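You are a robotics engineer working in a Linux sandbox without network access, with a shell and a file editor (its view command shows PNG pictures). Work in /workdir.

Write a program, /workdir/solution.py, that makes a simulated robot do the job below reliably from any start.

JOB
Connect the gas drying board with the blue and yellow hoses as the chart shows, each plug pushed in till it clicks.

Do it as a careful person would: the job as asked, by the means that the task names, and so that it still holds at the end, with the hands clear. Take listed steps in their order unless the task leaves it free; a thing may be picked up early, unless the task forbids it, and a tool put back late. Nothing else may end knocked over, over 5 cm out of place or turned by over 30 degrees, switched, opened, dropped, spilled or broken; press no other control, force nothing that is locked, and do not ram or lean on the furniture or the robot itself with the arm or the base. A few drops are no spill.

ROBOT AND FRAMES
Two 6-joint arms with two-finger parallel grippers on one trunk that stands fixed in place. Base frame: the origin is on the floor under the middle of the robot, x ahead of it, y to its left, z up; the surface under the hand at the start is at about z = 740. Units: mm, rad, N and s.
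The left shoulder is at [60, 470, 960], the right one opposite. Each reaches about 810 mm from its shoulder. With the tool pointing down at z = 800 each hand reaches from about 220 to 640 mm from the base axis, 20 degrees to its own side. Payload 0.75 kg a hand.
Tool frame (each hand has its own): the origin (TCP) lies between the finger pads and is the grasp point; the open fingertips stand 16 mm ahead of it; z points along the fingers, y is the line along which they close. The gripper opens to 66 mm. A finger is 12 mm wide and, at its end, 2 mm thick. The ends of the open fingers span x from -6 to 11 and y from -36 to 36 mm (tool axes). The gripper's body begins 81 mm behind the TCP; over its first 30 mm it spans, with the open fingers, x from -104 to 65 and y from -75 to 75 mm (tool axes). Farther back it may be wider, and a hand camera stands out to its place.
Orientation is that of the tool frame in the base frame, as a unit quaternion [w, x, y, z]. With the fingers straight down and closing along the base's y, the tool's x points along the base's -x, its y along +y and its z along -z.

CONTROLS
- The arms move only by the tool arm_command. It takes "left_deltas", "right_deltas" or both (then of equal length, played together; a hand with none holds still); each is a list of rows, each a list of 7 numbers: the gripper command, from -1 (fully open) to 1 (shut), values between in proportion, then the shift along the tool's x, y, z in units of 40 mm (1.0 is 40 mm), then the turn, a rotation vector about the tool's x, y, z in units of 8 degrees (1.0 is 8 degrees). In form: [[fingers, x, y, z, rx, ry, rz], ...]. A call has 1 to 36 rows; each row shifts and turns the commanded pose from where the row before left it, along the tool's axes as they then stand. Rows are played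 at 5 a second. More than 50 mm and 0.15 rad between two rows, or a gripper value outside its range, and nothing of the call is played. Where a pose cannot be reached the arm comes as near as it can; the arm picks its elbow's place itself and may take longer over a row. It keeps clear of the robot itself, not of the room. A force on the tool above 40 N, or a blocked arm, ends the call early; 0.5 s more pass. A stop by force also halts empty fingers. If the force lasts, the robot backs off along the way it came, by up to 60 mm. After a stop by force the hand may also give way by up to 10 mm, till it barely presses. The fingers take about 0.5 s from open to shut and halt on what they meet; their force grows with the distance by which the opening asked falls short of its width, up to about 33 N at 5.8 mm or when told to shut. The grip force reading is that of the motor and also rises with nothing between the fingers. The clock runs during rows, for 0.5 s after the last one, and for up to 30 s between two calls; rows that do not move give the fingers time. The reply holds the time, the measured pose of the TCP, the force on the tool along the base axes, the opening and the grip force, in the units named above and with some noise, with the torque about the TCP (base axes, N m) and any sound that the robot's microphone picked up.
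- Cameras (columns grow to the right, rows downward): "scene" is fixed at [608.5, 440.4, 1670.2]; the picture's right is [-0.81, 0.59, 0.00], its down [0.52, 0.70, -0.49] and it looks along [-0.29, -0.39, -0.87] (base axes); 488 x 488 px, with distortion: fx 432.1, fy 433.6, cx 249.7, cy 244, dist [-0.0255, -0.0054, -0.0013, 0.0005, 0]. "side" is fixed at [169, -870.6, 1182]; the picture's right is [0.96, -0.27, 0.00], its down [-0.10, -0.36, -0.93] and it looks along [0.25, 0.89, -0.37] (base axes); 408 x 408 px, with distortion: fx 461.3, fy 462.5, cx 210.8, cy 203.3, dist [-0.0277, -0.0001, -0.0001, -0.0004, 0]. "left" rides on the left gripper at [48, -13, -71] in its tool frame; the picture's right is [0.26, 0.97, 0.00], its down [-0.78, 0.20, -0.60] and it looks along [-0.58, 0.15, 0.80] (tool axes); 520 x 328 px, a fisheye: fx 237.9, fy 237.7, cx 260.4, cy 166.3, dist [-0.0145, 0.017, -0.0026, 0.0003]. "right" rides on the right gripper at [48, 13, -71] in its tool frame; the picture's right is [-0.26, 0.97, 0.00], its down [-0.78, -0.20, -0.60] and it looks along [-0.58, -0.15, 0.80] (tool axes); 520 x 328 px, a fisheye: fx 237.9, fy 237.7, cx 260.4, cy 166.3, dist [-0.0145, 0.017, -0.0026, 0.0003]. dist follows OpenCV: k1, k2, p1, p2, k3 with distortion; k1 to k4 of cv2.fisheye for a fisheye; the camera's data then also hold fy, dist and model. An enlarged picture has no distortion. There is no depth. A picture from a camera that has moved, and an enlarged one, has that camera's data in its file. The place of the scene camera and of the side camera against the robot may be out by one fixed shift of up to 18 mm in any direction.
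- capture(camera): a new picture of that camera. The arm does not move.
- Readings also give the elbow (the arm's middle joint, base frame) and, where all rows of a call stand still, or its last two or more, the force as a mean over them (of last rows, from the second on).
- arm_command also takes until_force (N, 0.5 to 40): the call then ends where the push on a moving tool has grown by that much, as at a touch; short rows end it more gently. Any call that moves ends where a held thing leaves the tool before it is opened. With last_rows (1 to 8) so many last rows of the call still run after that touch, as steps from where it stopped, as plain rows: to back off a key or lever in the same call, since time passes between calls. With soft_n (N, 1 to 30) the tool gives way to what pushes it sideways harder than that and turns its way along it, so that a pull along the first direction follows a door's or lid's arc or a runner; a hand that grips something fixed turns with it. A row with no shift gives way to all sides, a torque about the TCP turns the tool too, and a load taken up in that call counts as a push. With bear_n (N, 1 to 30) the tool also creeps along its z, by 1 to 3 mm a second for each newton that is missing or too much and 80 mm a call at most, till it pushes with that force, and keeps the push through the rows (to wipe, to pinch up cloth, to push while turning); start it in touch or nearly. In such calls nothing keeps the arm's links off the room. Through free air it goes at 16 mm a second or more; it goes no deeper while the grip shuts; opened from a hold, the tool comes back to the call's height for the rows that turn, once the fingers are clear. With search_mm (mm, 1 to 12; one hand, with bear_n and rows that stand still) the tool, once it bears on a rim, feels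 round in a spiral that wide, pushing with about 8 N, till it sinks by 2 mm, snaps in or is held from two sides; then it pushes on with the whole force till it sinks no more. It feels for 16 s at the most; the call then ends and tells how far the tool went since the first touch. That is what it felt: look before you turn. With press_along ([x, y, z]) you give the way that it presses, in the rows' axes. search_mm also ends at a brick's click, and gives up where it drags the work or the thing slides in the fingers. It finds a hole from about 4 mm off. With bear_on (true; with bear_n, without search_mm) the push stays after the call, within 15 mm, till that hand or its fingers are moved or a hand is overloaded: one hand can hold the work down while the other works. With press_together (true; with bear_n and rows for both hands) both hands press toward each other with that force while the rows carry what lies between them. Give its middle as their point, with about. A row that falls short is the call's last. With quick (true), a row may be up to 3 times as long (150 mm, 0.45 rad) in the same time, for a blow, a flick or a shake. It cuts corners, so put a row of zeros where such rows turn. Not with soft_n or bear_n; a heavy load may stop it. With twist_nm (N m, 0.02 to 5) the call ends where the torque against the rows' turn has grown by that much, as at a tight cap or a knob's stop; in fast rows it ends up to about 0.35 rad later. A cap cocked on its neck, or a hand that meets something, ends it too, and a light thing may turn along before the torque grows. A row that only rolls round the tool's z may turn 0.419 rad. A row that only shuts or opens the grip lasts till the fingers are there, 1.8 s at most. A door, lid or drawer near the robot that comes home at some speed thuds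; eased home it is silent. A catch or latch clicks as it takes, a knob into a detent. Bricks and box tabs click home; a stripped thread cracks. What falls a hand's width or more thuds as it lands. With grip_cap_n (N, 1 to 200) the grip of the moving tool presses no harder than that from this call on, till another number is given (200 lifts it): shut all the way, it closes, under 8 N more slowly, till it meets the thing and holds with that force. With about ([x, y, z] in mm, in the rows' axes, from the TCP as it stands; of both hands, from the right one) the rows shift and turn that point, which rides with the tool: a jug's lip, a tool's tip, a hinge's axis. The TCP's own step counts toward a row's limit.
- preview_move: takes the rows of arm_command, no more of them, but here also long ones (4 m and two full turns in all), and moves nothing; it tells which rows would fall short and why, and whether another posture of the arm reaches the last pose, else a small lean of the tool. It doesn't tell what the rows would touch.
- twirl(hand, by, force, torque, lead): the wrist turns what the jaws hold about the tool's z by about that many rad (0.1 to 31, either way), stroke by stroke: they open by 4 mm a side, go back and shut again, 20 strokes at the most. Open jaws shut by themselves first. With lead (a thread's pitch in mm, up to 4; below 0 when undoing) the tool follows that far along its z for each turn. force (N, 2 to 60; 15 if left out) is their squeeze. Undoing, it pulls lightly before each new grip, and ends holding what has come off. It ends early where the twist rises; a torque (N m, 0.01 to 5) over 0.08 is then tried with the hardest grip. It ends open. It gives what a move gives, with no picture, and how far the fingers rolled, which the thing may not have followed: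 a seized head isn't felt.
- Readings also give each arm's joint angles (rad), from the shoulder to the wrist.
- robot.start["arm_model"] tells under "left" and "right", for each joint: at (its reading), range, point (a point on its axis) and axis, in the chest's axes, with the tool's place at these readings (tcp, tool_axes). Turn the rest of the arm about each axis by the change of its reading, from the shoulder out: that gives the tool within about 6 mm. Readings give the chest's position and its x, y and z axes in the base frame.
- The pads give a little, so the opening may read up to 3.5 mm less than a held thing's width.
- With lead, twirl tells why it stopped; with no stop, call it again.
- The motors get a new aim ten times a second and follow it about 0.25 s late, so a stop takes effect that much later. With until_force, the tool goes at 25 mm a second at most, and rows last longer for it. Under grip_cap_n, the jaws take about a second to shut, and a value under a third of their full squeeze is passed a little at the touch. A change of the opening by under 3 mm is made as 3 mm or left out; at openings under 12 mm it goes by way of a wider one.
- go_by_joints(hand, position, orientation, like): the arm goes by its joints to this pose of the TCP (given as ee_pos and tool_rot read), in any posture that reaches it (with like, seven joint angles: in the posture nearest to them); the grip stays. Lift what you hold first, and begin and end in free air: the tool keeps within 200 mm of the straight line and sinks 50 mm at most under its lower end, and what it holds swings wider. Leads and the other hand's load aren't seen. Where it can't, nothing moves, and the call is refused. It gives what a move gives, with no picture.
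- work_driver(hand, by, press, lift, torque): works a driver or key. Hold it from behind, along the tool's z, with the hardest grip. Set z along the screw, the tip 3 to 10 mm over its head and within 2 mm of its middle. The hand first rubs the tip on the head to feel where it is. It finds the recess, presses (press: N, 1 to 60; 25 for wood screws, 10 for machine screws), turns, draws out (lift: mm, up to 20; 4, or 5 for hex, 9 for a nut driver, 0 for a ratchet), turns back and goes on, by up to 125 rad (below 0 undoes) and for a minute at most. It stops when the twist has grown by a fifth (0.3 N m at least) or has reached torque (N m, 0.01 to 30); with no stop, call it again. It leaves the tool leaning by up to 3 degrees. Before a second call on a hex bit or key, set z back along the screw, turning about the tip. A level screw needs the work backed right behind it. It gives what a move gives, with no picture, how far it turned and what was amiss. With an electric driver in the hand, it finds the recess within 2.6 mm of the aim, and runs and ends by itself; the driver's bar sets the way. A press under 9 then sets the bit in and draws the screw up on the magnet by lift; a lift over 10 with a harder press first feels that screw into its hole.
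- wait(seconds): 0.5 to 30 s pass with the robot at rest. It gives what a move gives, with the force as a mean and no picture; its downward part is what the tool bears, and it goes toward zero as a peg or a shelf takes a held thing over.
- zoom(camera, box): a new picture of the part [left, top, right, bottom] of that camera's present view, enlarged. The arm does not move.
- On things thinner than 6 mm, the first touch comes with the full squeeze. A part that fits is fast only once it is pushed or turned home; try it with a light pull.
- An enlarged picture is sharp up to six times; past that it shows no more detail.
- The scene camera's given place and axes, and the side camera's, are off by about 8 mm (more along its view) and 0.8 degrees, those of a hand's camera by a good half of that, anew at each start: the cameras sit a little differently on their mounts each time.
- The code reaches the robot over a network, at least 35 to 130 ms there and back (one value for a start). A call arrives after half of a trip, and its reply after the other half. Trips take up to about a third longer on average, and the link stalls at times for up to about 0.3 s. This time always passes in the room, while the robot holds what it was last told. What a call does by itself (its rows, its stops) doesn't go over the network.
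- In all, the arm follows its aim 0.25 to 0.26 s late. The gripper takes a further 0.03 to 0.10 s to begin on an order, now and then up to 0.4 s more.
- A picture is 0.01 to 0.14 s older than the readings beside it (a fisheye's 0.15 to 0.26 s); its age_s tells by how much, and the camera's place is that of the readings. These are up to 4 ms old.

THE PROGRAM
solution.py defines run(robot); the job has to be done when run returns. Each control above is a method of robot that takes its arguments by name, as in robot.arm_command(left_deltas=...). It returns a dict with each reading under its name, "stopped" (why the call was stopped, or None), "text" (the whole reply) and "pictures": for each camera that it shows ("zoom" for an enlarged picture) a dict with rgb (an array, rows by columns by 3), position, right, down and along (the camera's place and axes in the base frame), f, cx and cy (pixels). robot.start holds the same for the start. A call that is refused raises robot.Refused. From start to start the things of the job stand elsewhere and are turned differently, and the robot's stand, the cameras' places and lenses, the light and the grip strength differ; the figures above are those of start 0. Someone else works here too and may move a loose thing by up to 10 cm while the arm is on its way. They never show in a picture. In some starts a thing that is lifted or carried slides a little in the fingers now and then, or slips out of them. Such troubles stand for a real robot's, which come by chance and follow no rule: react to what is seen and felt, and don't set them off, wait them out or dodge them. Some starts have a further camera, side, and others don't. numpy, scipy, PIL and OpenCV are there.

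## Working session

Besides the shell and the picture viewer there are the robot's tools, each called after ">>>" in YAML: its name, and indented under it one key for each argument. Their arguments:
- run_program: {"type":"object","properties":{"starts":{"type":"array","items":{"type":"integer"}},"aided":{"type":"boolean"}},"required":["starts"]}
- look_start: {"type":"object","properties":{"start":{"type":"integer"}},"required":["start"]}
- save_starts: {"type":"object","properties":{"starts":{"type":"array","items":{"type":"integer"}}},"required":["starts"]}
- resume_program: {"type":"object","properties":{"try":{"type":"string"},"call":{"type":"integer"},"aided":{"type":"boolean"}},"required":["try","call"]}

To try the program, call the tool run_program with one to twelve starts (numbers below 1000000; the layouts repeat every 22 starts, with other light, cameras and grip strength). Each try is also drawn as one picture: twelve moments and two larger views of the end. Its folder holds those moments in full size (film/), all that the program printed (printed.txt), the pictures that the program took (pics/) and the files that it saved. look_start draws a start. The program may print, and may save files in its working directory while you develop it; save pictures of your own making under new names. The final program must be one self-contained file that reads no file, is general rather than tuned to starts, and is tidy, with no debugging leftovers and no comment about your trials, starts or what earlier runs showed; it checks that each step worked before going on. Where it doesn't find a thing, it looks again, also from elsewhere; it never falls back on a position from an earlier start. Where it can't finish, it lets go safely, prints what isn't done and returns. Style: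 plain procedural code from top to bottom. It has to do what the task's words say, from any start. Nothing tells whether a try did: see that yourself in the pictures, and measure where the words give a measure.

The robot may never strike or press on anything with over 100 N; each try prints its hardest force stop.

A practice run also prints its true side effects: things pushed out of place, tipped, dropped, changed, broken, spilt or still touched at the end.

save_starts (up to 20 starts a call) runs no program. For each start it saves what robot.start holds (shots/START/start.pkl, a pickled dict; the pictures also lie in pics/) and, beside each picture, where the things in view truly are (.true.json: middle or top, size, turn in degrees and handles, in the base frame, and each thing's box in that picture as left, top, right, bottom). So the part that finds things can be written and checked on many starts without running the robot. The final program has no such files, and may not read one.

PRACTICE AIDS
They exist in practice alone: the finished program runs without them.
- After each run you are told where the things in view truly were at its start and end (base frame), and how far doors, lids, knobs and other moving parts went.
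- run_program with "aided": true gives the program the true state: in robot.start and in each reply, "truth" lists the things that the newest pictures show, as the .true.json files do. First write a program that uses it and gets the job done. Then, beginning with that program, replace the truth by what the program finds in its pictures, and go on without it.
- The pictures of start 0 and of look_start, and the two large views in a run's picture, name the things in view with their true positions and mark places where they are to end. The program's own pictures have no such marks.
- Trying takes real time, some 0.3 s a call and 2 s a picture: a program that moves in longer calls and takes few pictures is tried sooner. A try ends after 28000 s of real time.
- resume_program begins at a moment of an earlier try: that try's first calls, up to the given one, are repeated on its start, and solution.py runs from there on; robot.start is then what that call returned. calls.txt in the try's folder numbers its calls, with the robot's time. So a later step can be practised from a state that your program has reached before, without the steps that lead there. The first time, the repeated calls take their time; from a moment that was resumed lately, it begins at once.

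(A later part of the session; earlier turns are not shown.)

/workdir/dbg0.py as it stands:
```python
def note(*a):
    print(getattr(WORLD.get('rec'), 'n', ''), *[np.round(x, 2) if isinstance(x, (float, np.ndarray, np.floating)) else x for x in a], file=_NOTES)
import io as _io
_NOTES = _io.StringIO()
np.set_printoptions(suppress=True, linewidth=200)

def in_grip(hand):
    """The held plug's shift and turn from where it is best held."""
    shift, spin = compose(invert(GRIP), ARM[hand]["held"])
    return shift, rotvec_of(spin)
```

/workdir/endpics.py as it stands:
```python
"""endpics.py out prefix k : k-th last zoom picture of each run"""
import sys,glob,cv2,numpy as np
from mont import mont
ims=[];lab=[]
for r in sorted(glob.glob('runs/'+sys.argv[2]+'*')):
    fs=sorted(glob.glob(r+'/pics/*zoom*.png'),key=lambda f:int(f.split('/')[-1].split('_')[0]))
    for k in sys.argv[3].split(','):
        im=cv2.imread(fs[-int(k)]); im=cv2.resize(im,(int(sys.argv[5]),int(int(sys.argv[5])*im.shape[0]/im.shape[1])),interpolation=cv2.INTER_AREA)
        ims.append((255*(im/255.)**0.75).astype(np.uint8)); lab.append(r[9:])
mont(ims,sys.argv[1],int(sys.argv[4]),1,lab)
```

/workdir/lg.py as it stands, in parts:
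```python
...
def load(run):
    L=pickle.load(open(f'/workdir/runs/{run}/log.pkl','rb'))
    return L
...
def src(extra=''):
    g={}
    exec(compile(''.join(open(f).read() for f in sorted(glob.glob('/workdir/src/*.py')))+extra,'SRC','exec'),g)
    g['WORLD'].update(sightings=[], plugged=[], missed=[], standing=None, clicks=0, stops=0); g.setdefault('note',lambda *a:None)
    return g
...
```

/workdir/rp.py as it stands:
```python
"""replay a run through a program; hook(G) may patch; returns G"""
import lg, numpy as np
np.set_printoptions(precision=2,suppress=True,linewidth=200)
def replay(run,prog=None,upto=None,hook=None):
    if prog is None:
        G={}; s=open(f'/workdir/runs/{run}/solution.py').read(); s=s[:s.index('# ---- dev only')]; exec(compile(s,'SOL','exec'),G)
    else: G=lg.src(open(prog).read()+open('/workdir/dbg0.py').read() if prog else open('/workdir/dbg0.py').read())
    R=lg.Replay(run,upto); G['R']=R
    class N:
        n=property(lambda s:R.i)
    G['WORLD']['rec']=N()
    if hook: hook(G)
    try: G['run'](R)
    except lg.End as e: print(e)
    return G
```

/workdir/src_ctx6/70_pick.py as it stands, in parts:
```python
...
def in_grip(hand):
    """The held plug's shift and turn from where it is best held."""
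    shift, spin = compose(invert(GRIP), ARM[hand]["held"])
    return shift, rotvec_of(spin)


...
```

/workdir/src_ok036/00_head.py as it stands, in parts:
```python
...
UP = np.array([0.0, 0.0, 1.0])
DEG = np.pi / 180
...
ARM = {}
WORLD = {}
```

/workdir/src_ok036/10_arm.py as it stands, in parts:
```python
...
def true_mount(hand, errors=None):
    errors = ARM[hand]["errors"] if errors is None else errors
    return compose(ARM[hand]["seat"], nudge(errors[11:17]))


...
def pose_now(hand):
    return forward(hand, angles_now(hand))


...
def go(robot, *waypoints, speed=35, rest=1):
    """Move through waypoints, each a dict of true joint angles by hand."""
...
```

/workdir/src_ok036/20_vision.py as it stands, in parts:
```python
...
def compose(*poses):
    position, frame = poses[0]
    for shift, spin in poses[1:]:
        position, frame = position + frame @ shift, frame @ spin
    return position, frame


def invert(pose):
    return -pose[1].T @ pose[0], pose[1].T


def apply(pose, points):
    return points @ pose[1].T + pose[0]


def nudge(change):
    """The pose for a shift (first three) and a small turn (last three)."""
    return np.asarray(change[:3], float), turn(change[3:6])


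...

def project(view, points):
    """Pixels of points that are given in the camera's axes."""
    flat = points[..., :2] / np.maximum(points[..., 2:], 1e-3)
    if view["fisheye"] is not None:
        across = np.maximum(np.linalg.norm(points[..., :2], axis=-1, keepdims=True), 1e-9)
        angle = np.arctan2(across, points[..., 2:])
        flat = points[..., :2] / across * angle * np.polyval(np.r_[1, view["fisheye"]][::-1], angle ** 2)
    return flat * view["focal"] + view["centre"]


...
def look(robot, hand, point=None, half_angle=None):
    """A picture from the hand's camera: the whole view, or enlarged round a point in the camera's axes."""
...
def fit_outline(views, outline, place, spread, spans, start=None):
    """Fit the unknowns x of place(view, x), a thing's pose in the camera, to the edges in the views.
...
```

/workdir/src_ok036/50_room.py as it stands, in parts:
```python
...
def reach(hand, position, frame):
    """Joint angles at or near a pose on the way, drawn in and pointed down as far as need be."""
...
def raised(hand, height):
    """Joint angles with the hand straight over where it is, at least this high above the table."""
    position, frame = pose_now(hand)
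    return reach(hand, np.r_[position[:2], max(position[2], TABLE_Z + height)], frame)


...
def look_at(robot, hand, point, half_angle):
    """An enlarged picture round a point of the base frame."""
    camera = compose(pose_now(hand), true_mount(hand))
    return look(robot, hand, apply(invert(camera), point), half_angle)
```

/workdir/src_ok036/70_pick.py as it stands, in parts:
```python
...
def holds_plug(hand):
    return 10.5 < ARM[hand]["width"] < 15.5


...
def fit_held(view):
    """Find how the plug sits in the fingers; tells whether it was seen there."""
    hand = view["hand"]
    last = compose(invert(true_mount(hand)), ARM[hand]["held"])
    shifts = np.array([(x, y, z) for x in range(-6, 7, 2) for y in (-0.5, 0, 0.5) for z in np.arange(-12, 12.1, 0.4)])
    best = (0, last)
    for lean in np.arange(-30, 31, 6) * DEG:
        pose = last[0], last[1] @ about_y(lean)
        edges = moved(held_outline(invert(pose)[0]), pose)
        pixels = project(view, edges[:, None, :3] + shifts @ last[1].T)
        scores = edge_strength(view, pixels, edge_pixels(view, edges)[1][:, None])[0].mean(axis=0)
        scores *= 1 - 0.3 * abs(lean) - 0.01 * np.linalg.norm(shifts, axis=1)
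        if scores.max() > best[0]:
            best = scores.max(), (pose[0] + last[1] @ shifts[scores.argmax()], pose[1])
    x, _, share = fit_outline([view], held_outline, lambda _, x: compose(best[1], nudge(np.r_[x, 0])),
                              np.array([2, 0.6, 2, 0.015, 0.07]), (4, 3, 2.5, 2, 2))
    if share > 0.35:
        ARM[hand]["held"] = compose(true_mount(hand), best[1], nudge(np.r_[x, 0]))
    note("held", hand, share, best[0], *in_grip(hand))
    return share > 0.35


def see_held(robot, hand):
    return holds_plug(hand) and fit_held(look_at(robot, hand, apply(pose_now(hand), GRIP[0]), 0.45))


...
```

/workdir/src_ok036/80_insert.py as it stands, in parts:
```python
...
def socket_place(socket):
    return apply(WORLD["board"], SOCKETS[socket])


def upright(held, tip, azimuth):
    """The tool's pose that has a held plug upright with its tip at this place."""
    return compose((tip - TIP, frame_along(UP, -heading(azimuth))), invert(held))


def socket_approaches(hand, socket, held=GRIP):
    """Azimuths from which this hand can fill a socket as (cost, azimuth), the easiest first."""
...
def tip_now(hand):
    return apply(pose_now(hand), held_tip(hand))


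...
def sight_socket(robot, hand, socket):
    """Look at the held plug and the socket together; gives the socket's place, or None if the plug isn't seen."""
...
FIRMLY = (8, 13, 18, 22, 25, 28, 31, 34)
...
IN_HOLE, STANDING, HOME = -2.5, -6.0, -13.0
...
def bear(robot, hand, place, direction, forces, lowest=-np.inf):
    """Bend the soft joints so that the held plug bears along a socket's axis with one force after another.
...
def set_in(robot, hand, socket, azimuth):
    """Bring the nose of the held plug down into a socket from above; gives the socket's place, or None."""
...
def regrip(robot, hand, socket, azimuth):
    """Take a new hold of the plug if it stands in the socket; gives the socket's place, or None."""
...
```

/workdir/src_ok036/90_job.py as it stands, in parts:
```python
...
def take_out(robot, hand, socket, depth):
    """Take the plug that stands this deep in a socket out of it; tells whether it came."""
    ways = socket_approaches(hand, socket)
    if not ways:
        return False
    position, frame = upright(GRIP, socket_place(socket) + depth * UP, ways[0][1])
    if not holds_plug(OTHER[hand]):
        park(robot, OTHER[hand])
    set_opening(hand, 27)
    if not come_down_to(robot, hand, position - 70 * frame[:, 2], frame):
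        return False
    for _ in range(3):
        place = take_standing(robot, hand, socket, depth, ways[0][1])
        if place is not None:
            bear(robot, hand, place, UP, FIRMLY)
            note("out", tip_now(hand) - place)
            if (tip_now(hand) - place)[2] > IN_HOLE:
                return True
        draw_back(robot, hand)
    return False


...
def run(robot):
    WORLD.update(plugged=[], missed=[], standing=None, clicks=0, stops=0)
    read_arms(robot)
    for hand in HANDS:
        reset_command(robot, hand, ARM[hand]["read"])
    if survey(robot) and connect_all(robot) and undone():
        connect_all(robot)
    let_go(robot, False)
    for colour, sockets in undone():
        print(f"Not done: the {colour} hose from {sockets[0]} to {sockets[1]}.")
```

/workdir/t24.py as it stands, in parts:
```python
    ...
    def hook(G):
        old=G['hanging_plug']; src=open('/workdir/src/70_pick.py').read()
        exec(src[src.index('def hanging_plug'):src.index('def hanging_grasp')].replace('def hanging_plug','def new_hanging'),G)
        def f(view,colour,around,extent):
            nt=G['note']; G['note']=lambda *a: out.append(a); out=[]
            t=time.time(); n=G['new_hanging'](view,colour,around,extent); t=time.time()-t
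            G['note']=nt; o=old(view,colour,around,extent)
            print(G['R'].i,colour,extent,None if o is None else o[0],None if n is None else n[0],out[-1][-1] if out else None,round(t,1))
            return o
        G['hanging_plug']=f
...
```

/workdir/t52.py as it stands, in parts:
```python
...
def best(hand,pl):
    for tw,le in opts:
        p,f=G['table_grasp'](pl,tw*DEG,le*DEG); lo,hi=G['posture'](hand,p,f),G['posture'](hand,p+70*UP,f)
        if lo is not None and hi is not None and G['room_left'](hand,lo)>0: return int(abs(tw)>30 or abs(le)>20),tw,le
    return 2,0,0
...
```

View /workdir/v/a.png

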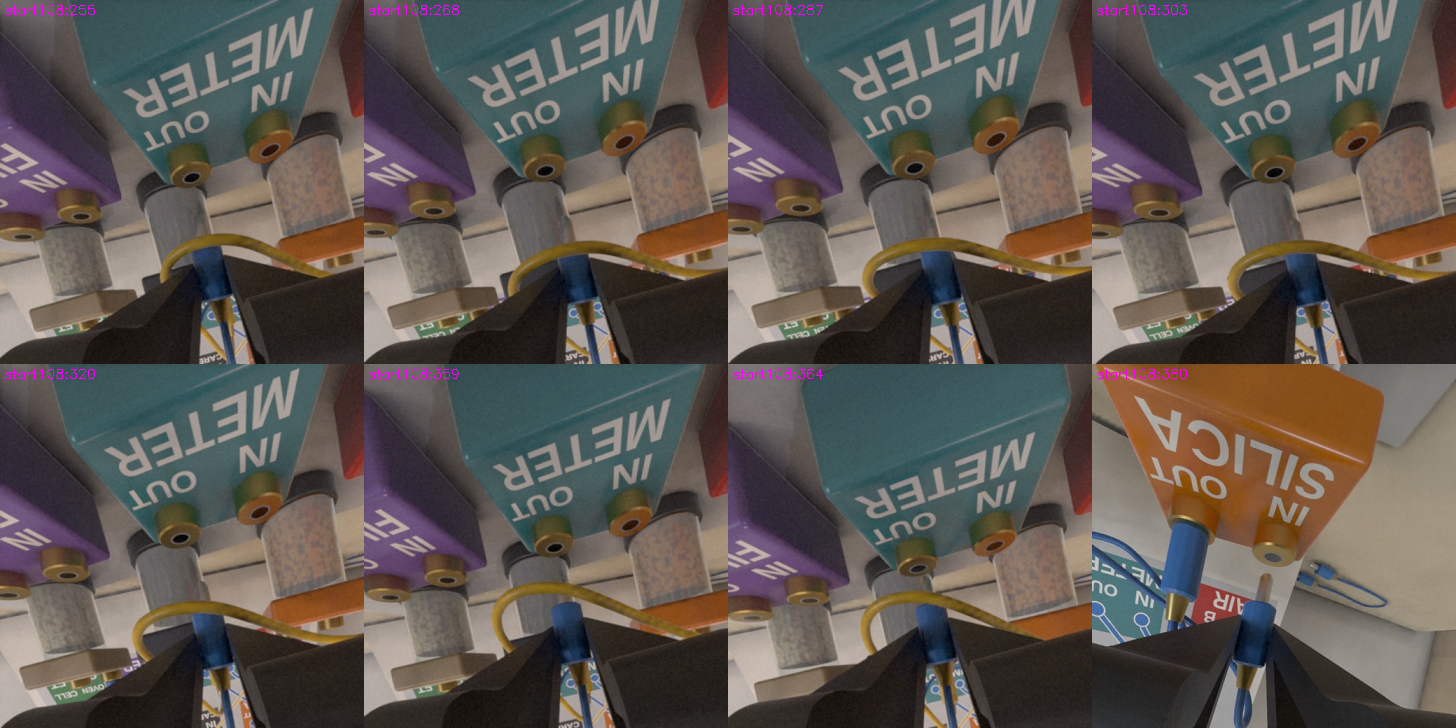

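```bash
cd /workdir && cat > t55.py <<'E'
"""collect the views of every fit_held call, for offline tuning"""
import rp,numpy as np,sys,pickle
for run in sys.argv[1:]:
    out=[]
    def hook(G):
        fh=G['fit_held']; G['note']=lambda *a:None
        def f(view):
            h=view['hand']; before=G['ARM'][h]['held']; r=fh(view)
            out.append(dict(i=G['R'].i,view={k:(v.astype(np.uint8) if k=='rgb' else v) for k,v in view.items() if k not in('slopes','level')},fresh=before is G['GRIP'],before=before,after=G['ARM'][h]['held'],mount=G['true_mount'](h)))
            return r
        G['fit_held']=f
    rp.replay(run,hook=hook); pickle.dump(out,open(f'v/held_{run}.pkl','wb')); print(run,len(out),flush=True)
E
export OMP_NUM_THREADS=1; (timeout 570 python t55.py 036_start108 036_start100 036_start103 036_start109 036_start104 > o1.txt 2>&1 &) ; timeout 570 python t55.py 036_start107 036_start105 036_start106 036_start102 036_start111; sleep 5; cat o1.txt
```

```text
036_start107 56
036_start105 54
036_start106 44
036_start102 44
036_start111 42
036_start108 56
036_start100 46
036_start103 50
036_start109 51
```

```bash
cd /workdir && cat > t56.py <<'E'
import lg,numpy as np,pickle,glob,cv2,sys
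np.set_printoptions(precision=1,suppress=True,linewidth=200)
G=lg.src(); globals().update({k:G[k] for k in('compose','invert','nudge','fit_outline','held_outline')})
def full(v):
    v=dict(v); rgb=v['rgb']=v['rgb'].astype(np.float32); sm=cv2.GaussianBlur(rgb,(0,0),0.8)
    v['slopes']=[cv2.Sobel(sm,cv2.CV_32F,dx,1-dx,ksize=3)/8 for dx in(1,0)]; v['level']=cv2.GaussianBlur(rgb,(0,0),2)+24; return v
def share(v,pose,spread=(1e-3,)*5,spans=(2,)):
    x,_,s=fit_outline([v],held_outline,lambda _,x:compose(pose,nudge(np.r_[x,0])),np.array(spread),spans); return x,s
if __name__=='__main__':
  small=[]
  for f in sorted(glob.glob('v/held_*.pkl')):
    good=None
    for e in pickle.load(open(f,'rb')):
        v=full(e['view']); b,a=[compose(invert(e['mount']),e[k]) for k in('before','after')]
        if e['fresh']: continue
        d=compose(invert(b),a)[0]; s1=share(v,a)[1]; s0=share(v,b)[1]; x,s2=share(v,b,(.15,.1,.15,.003,.008),(3,2))
        if s1<0.6 or np.linalg.norm(d)>1: print(f[16:-4],e['i'],v['hand'][0],d,'new %.2f old %.2f near %.2f'%(s1,s0,s2),x[:3])
        else: small.append(np.r_[d,s1,s0,s2])
  np.set_printoptions(precision=2); print(len(small),np.mean(small,axis=0),np.std(small,axis=0))
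E
python t56.py
```

```text
104 63 r [-0.1 -0.   0.1] new 0.59 old 0.58 near 0.61 [-0. -0.  0.]
105 249 l [-2.4 -0.2  0.1] new 0.78 old 0.48 near 0.49 [-0.  0. -0.]
106 262 r [ 0.   0.1 -0.1] new 0.60 old 0.60 near 0.61 [ 0.  0. -0.]
108 255 r [ 5.1 -1.2 -0.3] new 0.47 old 0.48 near 0.47 [ 0. -0. -0.]
108 259 r [-2.7  1.   0.1] new 0.57 old 0.29 near 0.29 [0. 0. 0.]
108 268 r [-3.1  0.4  0.1] new 0.66 old 0.52 near 0.51 [-0. -0. -0.]
108 273 r [ 3.2 -0.6 -0.1] new 0.49 old 0.46 near 0.47 [-0. -0.  0.]
108 284 r [ 0.7  0.1 -0.1] new 0.51 old 0.46 near 0.47 [ 0.  0. -0.]
108 287 r [-0.2 -0.1 -0. ] new 0.47 old 0.48 near 0.48 [-0. -0.  0.]
108 292 r [ 1.8 -0.  -0.2] new 0.45 old 0.41 near 0.41 [0. 0. 0.]
108 303 r [ 0.2  0.  -0.1] new 0.49 old 0.48 near 0.49 [ 0. -0. -0.]
108 308 r [-3.1  0.3  0.4] new 0.54 old 0.40 near 0.42 [-0. -0.  0.]
108 317 r [ 1.1 -0.1 -0.1] new 0.53 old 0.48 near 0.47 [ 0.  0. -0.]
108 320 r [-0.  -0.   0.1] new 0.51 old 0.48 near 0.48 [ 0. -0.  0.]
108 329 r [-0.8 -0.5  0.2] new 0.48 old 0.41 near 0.43 [-0. -0.  0.]
108 342 r [ 1.4  0.5 -0.1] new 0.47 old 0.43 near 0.44 [0. 0. 0.]
108 359 r [ 0.  0. -0.] new 0.54 old 0.54 near 0.52 [ 0.  0. -0.]
108 364 r [-0.1 -0.  -0.1] new 0.54 old 0.51 near 0.50 [ 0.  0. -0.]
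111 336 l [-0.3  0.7 -0.1] new 0.58 old 0.28 near 0.27 [ 0. -0. -0.]
111 461 r [-1.   0.2 -0.2] new 0.62 old 0.56 near 0.62 [ 0.   0.  -0.1]
317 [-0.11  0.02 -0.05  0.74  0.72  0.73] [0.23 0.09 0.1  0.05 0.08 0.06]
```

```bash
cd /workdir && cat mkr.sh; python - <<'E'
def sub(f,a,b,n=1):
    s=open('src/'+f).read(); assert s.count(a)==n,(f,a,s.count(a)); open('src/'+f,'w').write(s.replace(a,b))
sub('70_pick.py','''    x, _, share = fit_outline([view], held_outline, lambda _, x: compose(best[1], nudge(np.r_[x, 0])),
                              np.array([2, 0.6, 2, 0.015, 0.07]), (4, 3, 2.5, 2, 2))
    if share > 0.35:
        ARM[hand]["held"] = compose(true_mount(hand), best[1], nudge(np.r_[x, 0]))
    note("held", hand, share, best[0], *in_grip(hand))
    return share > 0.35
''','''    x, _, share = fit_outline([view], held_outline, lambda _, x: compose(best[1], nudge(np.r_[x, 0])),
                              np.array([2, 0.6, 2, 0.015, 0.07]), (4, 3, 2.5, 2, 2))
    unmoved = fit_outline([view], held_outline, lambda *_: last, np.ones(1), (2,))[2]
    # Where a hose hides part of the plug, only a clearly better fit shows that it has slid.
    if share > np.clip(unmoved + 0.1, 0.35, 0.62):
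        ARM[hand]["held"] = compose(true_mount(hand), best[1], nudge(np.r_[x, 0]))
    note("held", hand, share, unmoved, *in_grip(hand))
    return max(share, unmoved) > 0.35
''')
E
cat > p3.py <<'E'
_plug_in = plug_in
def height_seen(robot, hand, socket):
    place = sight_socket(robot, hand, socket)
    if place is None: return None
    miss, ray = tip_now(hand) - place, tip_now(hand) - compose(pose_now(hand), true_mount(hand))[0]
    h = miss[2] - ray[2] * (miss[:2] @ ray[:2]) / (ray[:2] @ ray[:2])
    note("HEIGHT", socket, miss, h)
    return h, place
def plug_in(robot, hand, socket, azimuth):
    ok = _plug_in(robot, hand, socket, azimuth)
    if not ok or robot.n < 386: return ok
    ways = socket_approaches(hand, socket, ARM[hand]["held"]); note("ways", np.array(ways).T * [[1], [57.3]])
    for turn_by in (0, -25, 25):
        h, place = height_seen(robot, hand, socket)
        if h < HOME + 1.2: raise SystemExit
        bear(robot, hand, place, UP, FIRMLY)
        go(robot, {hand: raised(hand, 240)}, speed=22); see_held(robot, hand)
        az = min(ways, key=lambda w: abs(w[1] - azimuth - turn_by * DEG))[1]; note("AZ", az / DEG)
        go(robot, {hand: reach(hand, *upright(ARM[hand]["held"], socket_place(socket) + 100 * UP, az))},
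           {hand: reach(hand, *upright(ARM[hand]["held"], socket_place(socket) + 40 * UP, az))}, speed=22)
        for _ in range(3):
            if _plug_in(robot, hand, socket, az): break
    height_seen(robot, hand, socket)
    raise SystemExit
E
./mkr.sh 036_start100 388 p3.py
```

```text
#!/bin/sh
# mkr.sh run call patch.py : the run's own code + patch, resumed
cd /workdir && python - "$@" <<'PY'
import sys
run,call,patch=sys.argv[1:4]
s=open(f'runs/{run}/solution.py').read(); s=s[:s.index('# ---- dev only')]
open('solution.py','w').write(s+f"\nRESUME=('{run}',{call})\n"+open(patch).read()+open('dbg.py').read())
PY
```

>>> resume_program:
  try: "036_start100"
  call: 388

```text
start 100: the program ran to its end; ended at 776 s after 25 calls; force stops 0; side effects: gb blue3 hose a is still touched; gb blue3 hose is still touched; gb yellow6 hose is still touched; picture: runs/037_start100/film.png
truly, at the start (base frame, mm): blue gas hose middle [327.0, 285.0, 743.0]; blue hose plug middle [315.0, 188.0, 747.0], turned 180.0 degrees; blue hose plug middle [355.0, 191.0, 747.0], turned 9.0 degrees; blue gas hose middle [348.0, -348.0, 743.0]; blue hose plug middle [303.0, -260.0, 747.0], turned -169.0 degrees; blue hose plug middle [347.0, -249.0, 747.0], turned -174.0 degrees; blue gas hose middle [525.0, 324.0, 745.0]; blue hose plug middle [502.0, 229.0, 747.0], turned -11.0 degrees; blue hose plug middle [539.0, 228.0, 747.0], turned -3.0 degrees; blue gas hose middle [465.0, -354.0, 743.0]; blue hose plug middle [507.0, -265.0, 747.0], turned -34.0 degrees; blue hose plug middle [539.0, -289.0, 747.0], turned 140.0 degrees; blue gas hose middle [664.0, 342.0, 743.0]; blue hose plug middle [603.0, 265.0, 747.0], turned 148.0 degrees; blue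 hose plug middle [638.0, 247.0, 747.0], turned -23.0 degrees; yellow gas hose middle [484.0, 303.0, 743.0]
truly, at the end (base frame, mm): blue gas hose middle [519.0, 12.0, 874.0]; blue hose plug middle [435.0, -8.0, 800.0], turned 7.0 degrees; blue hose plug middle [528.0, 78.0, 855.0], turned 174.0 degrees; blue gas hose middle [338.0, -348.0, 743.0]; blue hose plug middle [303.0, -258.0, 747.0], turned 8.0 degrees; blue hose plug middle [345.0, -248.0, 747.0], turned 7.0 degrees; blue gas hose middle [558.0, -29.0, 876.0]; blue hose plug middle [526.0, 44.0, 855.0], turned -176.0 degrees; blue hose plug middle [521.0, -122.0, 855.0], turned -21.0 degrees; blue gas hose middle [502.0, -136.0, 861.0]; blue hose plug middle [520.0, -156.0, 855.0], turned -3.0 degrees; blue hose plug middle [433.0, -64.0, 800.0], turned -165.0 degrees; blue gas hose middle [665.0, 341.0, 743.0]; blue hose plug middle [602.0, 265.0, 747.0], turned 151.0 degrees; blue hose plug middle [638.0, 247.0, 747.0], turned -27.0 degrees; yellow gas hose middle [514.0, 43.0, 871.0]
```

```bash
cd /workdir; awk '$1>=388 || !/^[0-9]/' runs/037_start100/notes.txt | grep -v socket | cut -c1-170; python - <<'E'
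import lg
L=lg.load('037_start100'); print([i for i,(n,k,r) in enumerate(L) if n=='zoom' and i>386])
E
```

```text
388 ways [[  0.     0.01   0.01   0.03   0.07   0.27   0.29   0.62   0.64   1.     1.03   1.47   1.62]
 [ -1.92  -6.92   3.08 -11.92 -16.92 -21.92   8.08 -26.92  13.08 -31.92  18.08  58.08  53.08]]
389 held right 0.57 0.4 [-2.36 -0.37  1.55] [-0.   -0.04  0.  ]
389 tip [  1.08   0.12 -10.59]
389 HEIGHT SIEVE OUT [  1.08   0.12 -10.59] -10.26
390 bear 8 [-2.48 -4.92 -8.69] [ 0.79  0.13 -9.92] 0
391 bear 13 [ -2.11   0.27 -10.19] [ 1.08  0.17 -6.83] 0
392 bear 18 [ 1.65  1.09 -6.48] [12.82 -2.39 20.36] 0
395 held right 0.85 0.64 [-2.16 -0.41  1.54] [-0.   -0.07  0.  ]
395 AZ -1.92
398 held right 0.7 0.56 [-2.39 -0.3   1.47] [ 0.   -0.07  0.  ]
398 tip [ 1.82  0.3  15.57]
399 steer 0.05 [ 0.05 -0.01  8.58]
400 held right 0.73 0.59 [-2.43 -0.26  1.48] [ 0.   -0.07  0.  ]
400 tip [-0.04 -0.16  8.56]
404 steer 1.45 [-1.25 -0.74  0.1 ]
405 sunk [-0.1  -0.29 -2.85] [-1.46 -2.36  5.72]
406 bear 8 [-0.46 -1.03  6.9 ] [ 0.1  -0.35 -4.42] 0
407 bear 13 [ 1.    1.02 12.92] [ 0.13 -0.3  -7.9 ] 0
408 bear 18 [ 3.71  4.09 19.25] [ 0.21 -0.15 -9.73] 0
409 wiggle 18 [ 1.11  3.18 21.48] [  0.29  -0.02 -11.12] 0
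410 bear 22 [-2.81 -0.49 25.02] [  0.42  -0.   -11.13] 0
411 wiggle 22 [ 0.99  3.1  21.58] [  1.14  -0.04 -13.48] 1
413 held right 0.51 0.4 [-1.7  -0.08  1.87] [ 0.   -0.12  0.  ]
413 tip [ -1.05  -0.22 -12.99]
413 HEIGHT SIEVE OUT [ -1.05  -0.22 -12.99] -13.3
[389, 395, 398, 400, 413]
```

```bash
cd /workdir && python - <<'E'
def sub(f,a,b,n=1):
    s=open('src/'+f).read(); assert s.count(a)==n,(f,a,s.count(a)); open('src/'+f,'w').write(s.replace(a,b))
s=open('src/80_insert.py').read()
s=s[:s.index('def plug_in(')]+'''def stands_proud(robot, hand, socket):
    """Whether a picture shows a gap between the held plug and its socket, as where a hose is caught in there."""
    place = sight_socket(robot, hand, socket)
    if place is None:
        return False
    # A picture is least sure along the line of sight, so the tip is moved along that onto the socket's axis.
    tip, sight = tip_now(hand) - place, tip_now(hand) - camera_now(hand)[0]
    height = tip[2] - sight[2] * (tip[:2] @ sight[:2]) / (sight[:2] @ sight[:2])
    note("HEIGHT", socket, height)
    return height > HOME + 1.3


def draw_out(robot, hand, place):
    """Pull the held plug out of the socket at this place; tells whether it came."""
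    bear(robot, hand, place, UP, FIRMLY)
    note("out", tip_now(hand) - place)
    return (tip_now(hand) - place)[2] > IN_HOLE


def plug_in(robot, hand, socket, azimuth):
    """Push the held plug into a socket from above it; tells whether it clicked home, else it is drawn out again."""
    clicks = WORLD["clicks"]
    place = set_in(robot, hand, socket, azimuth)
    for _ in range(3):
        if place is not None and WORLD["clicks"] == clicks:
            bear(robot, hand, place, -UP, FIRMLY)
            if WORLD["clicks"] == clicks:
                place = regrip(robot, hand, socket, azimuth)
    clicked = WORLD["clicks"] > clicks and holds_plug(hand)
    if clicked and (WORLD["redone"].count(socket) > 2 or not stands_proud(robot, hand, socket)):
        return True
    if place is None or not draw_out(robot, hand, place):
        return clicked
    # Lifted high, the hose comes to lie anew.
    go(robot, {hand: raised(hand, 240)}, speed=22)
    WORLD["redone"].append(socket)
    return False
'''
open('src/80_insert.py','w').write(s)
sub('90_job.py','''        if place is not None:
            bear(robot, hand, place, UP, FIRMLY)
            note("out", tip_now(hand) - place)
            if (tip_now(hand) - place)[2] > IN_HOLE:
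                return True
''','''        if place is not None and draw_out(robot, hand, place):
            return True
''')
sub('90_job.py','missed=[], standing','missed=[], redone=[], standing')
sub('50_room.py','''    camera = compose(pose_now(hand), true_mount(hand))
    return look(robot, hand, apply(invert(camera), point), half_angle)
''','''    return look(robot, hand, apply(invert(camera_now(hand)), point), half_angle)
''')
sub('20_vision.py','''def project(view, points):''','''def camera_now(hand):
    return compose(pose_now(hand), true_mount(hand))


def project(view, points):''')
E
sed -i 's/missed=\[\], standing/missed=[], redone=[], standing/' lg.py; python final.py; ./mk.sh e13.py
```

```text
unused ['run'] dups set()
unused in plug_scores {'row'}
1815 lines
```

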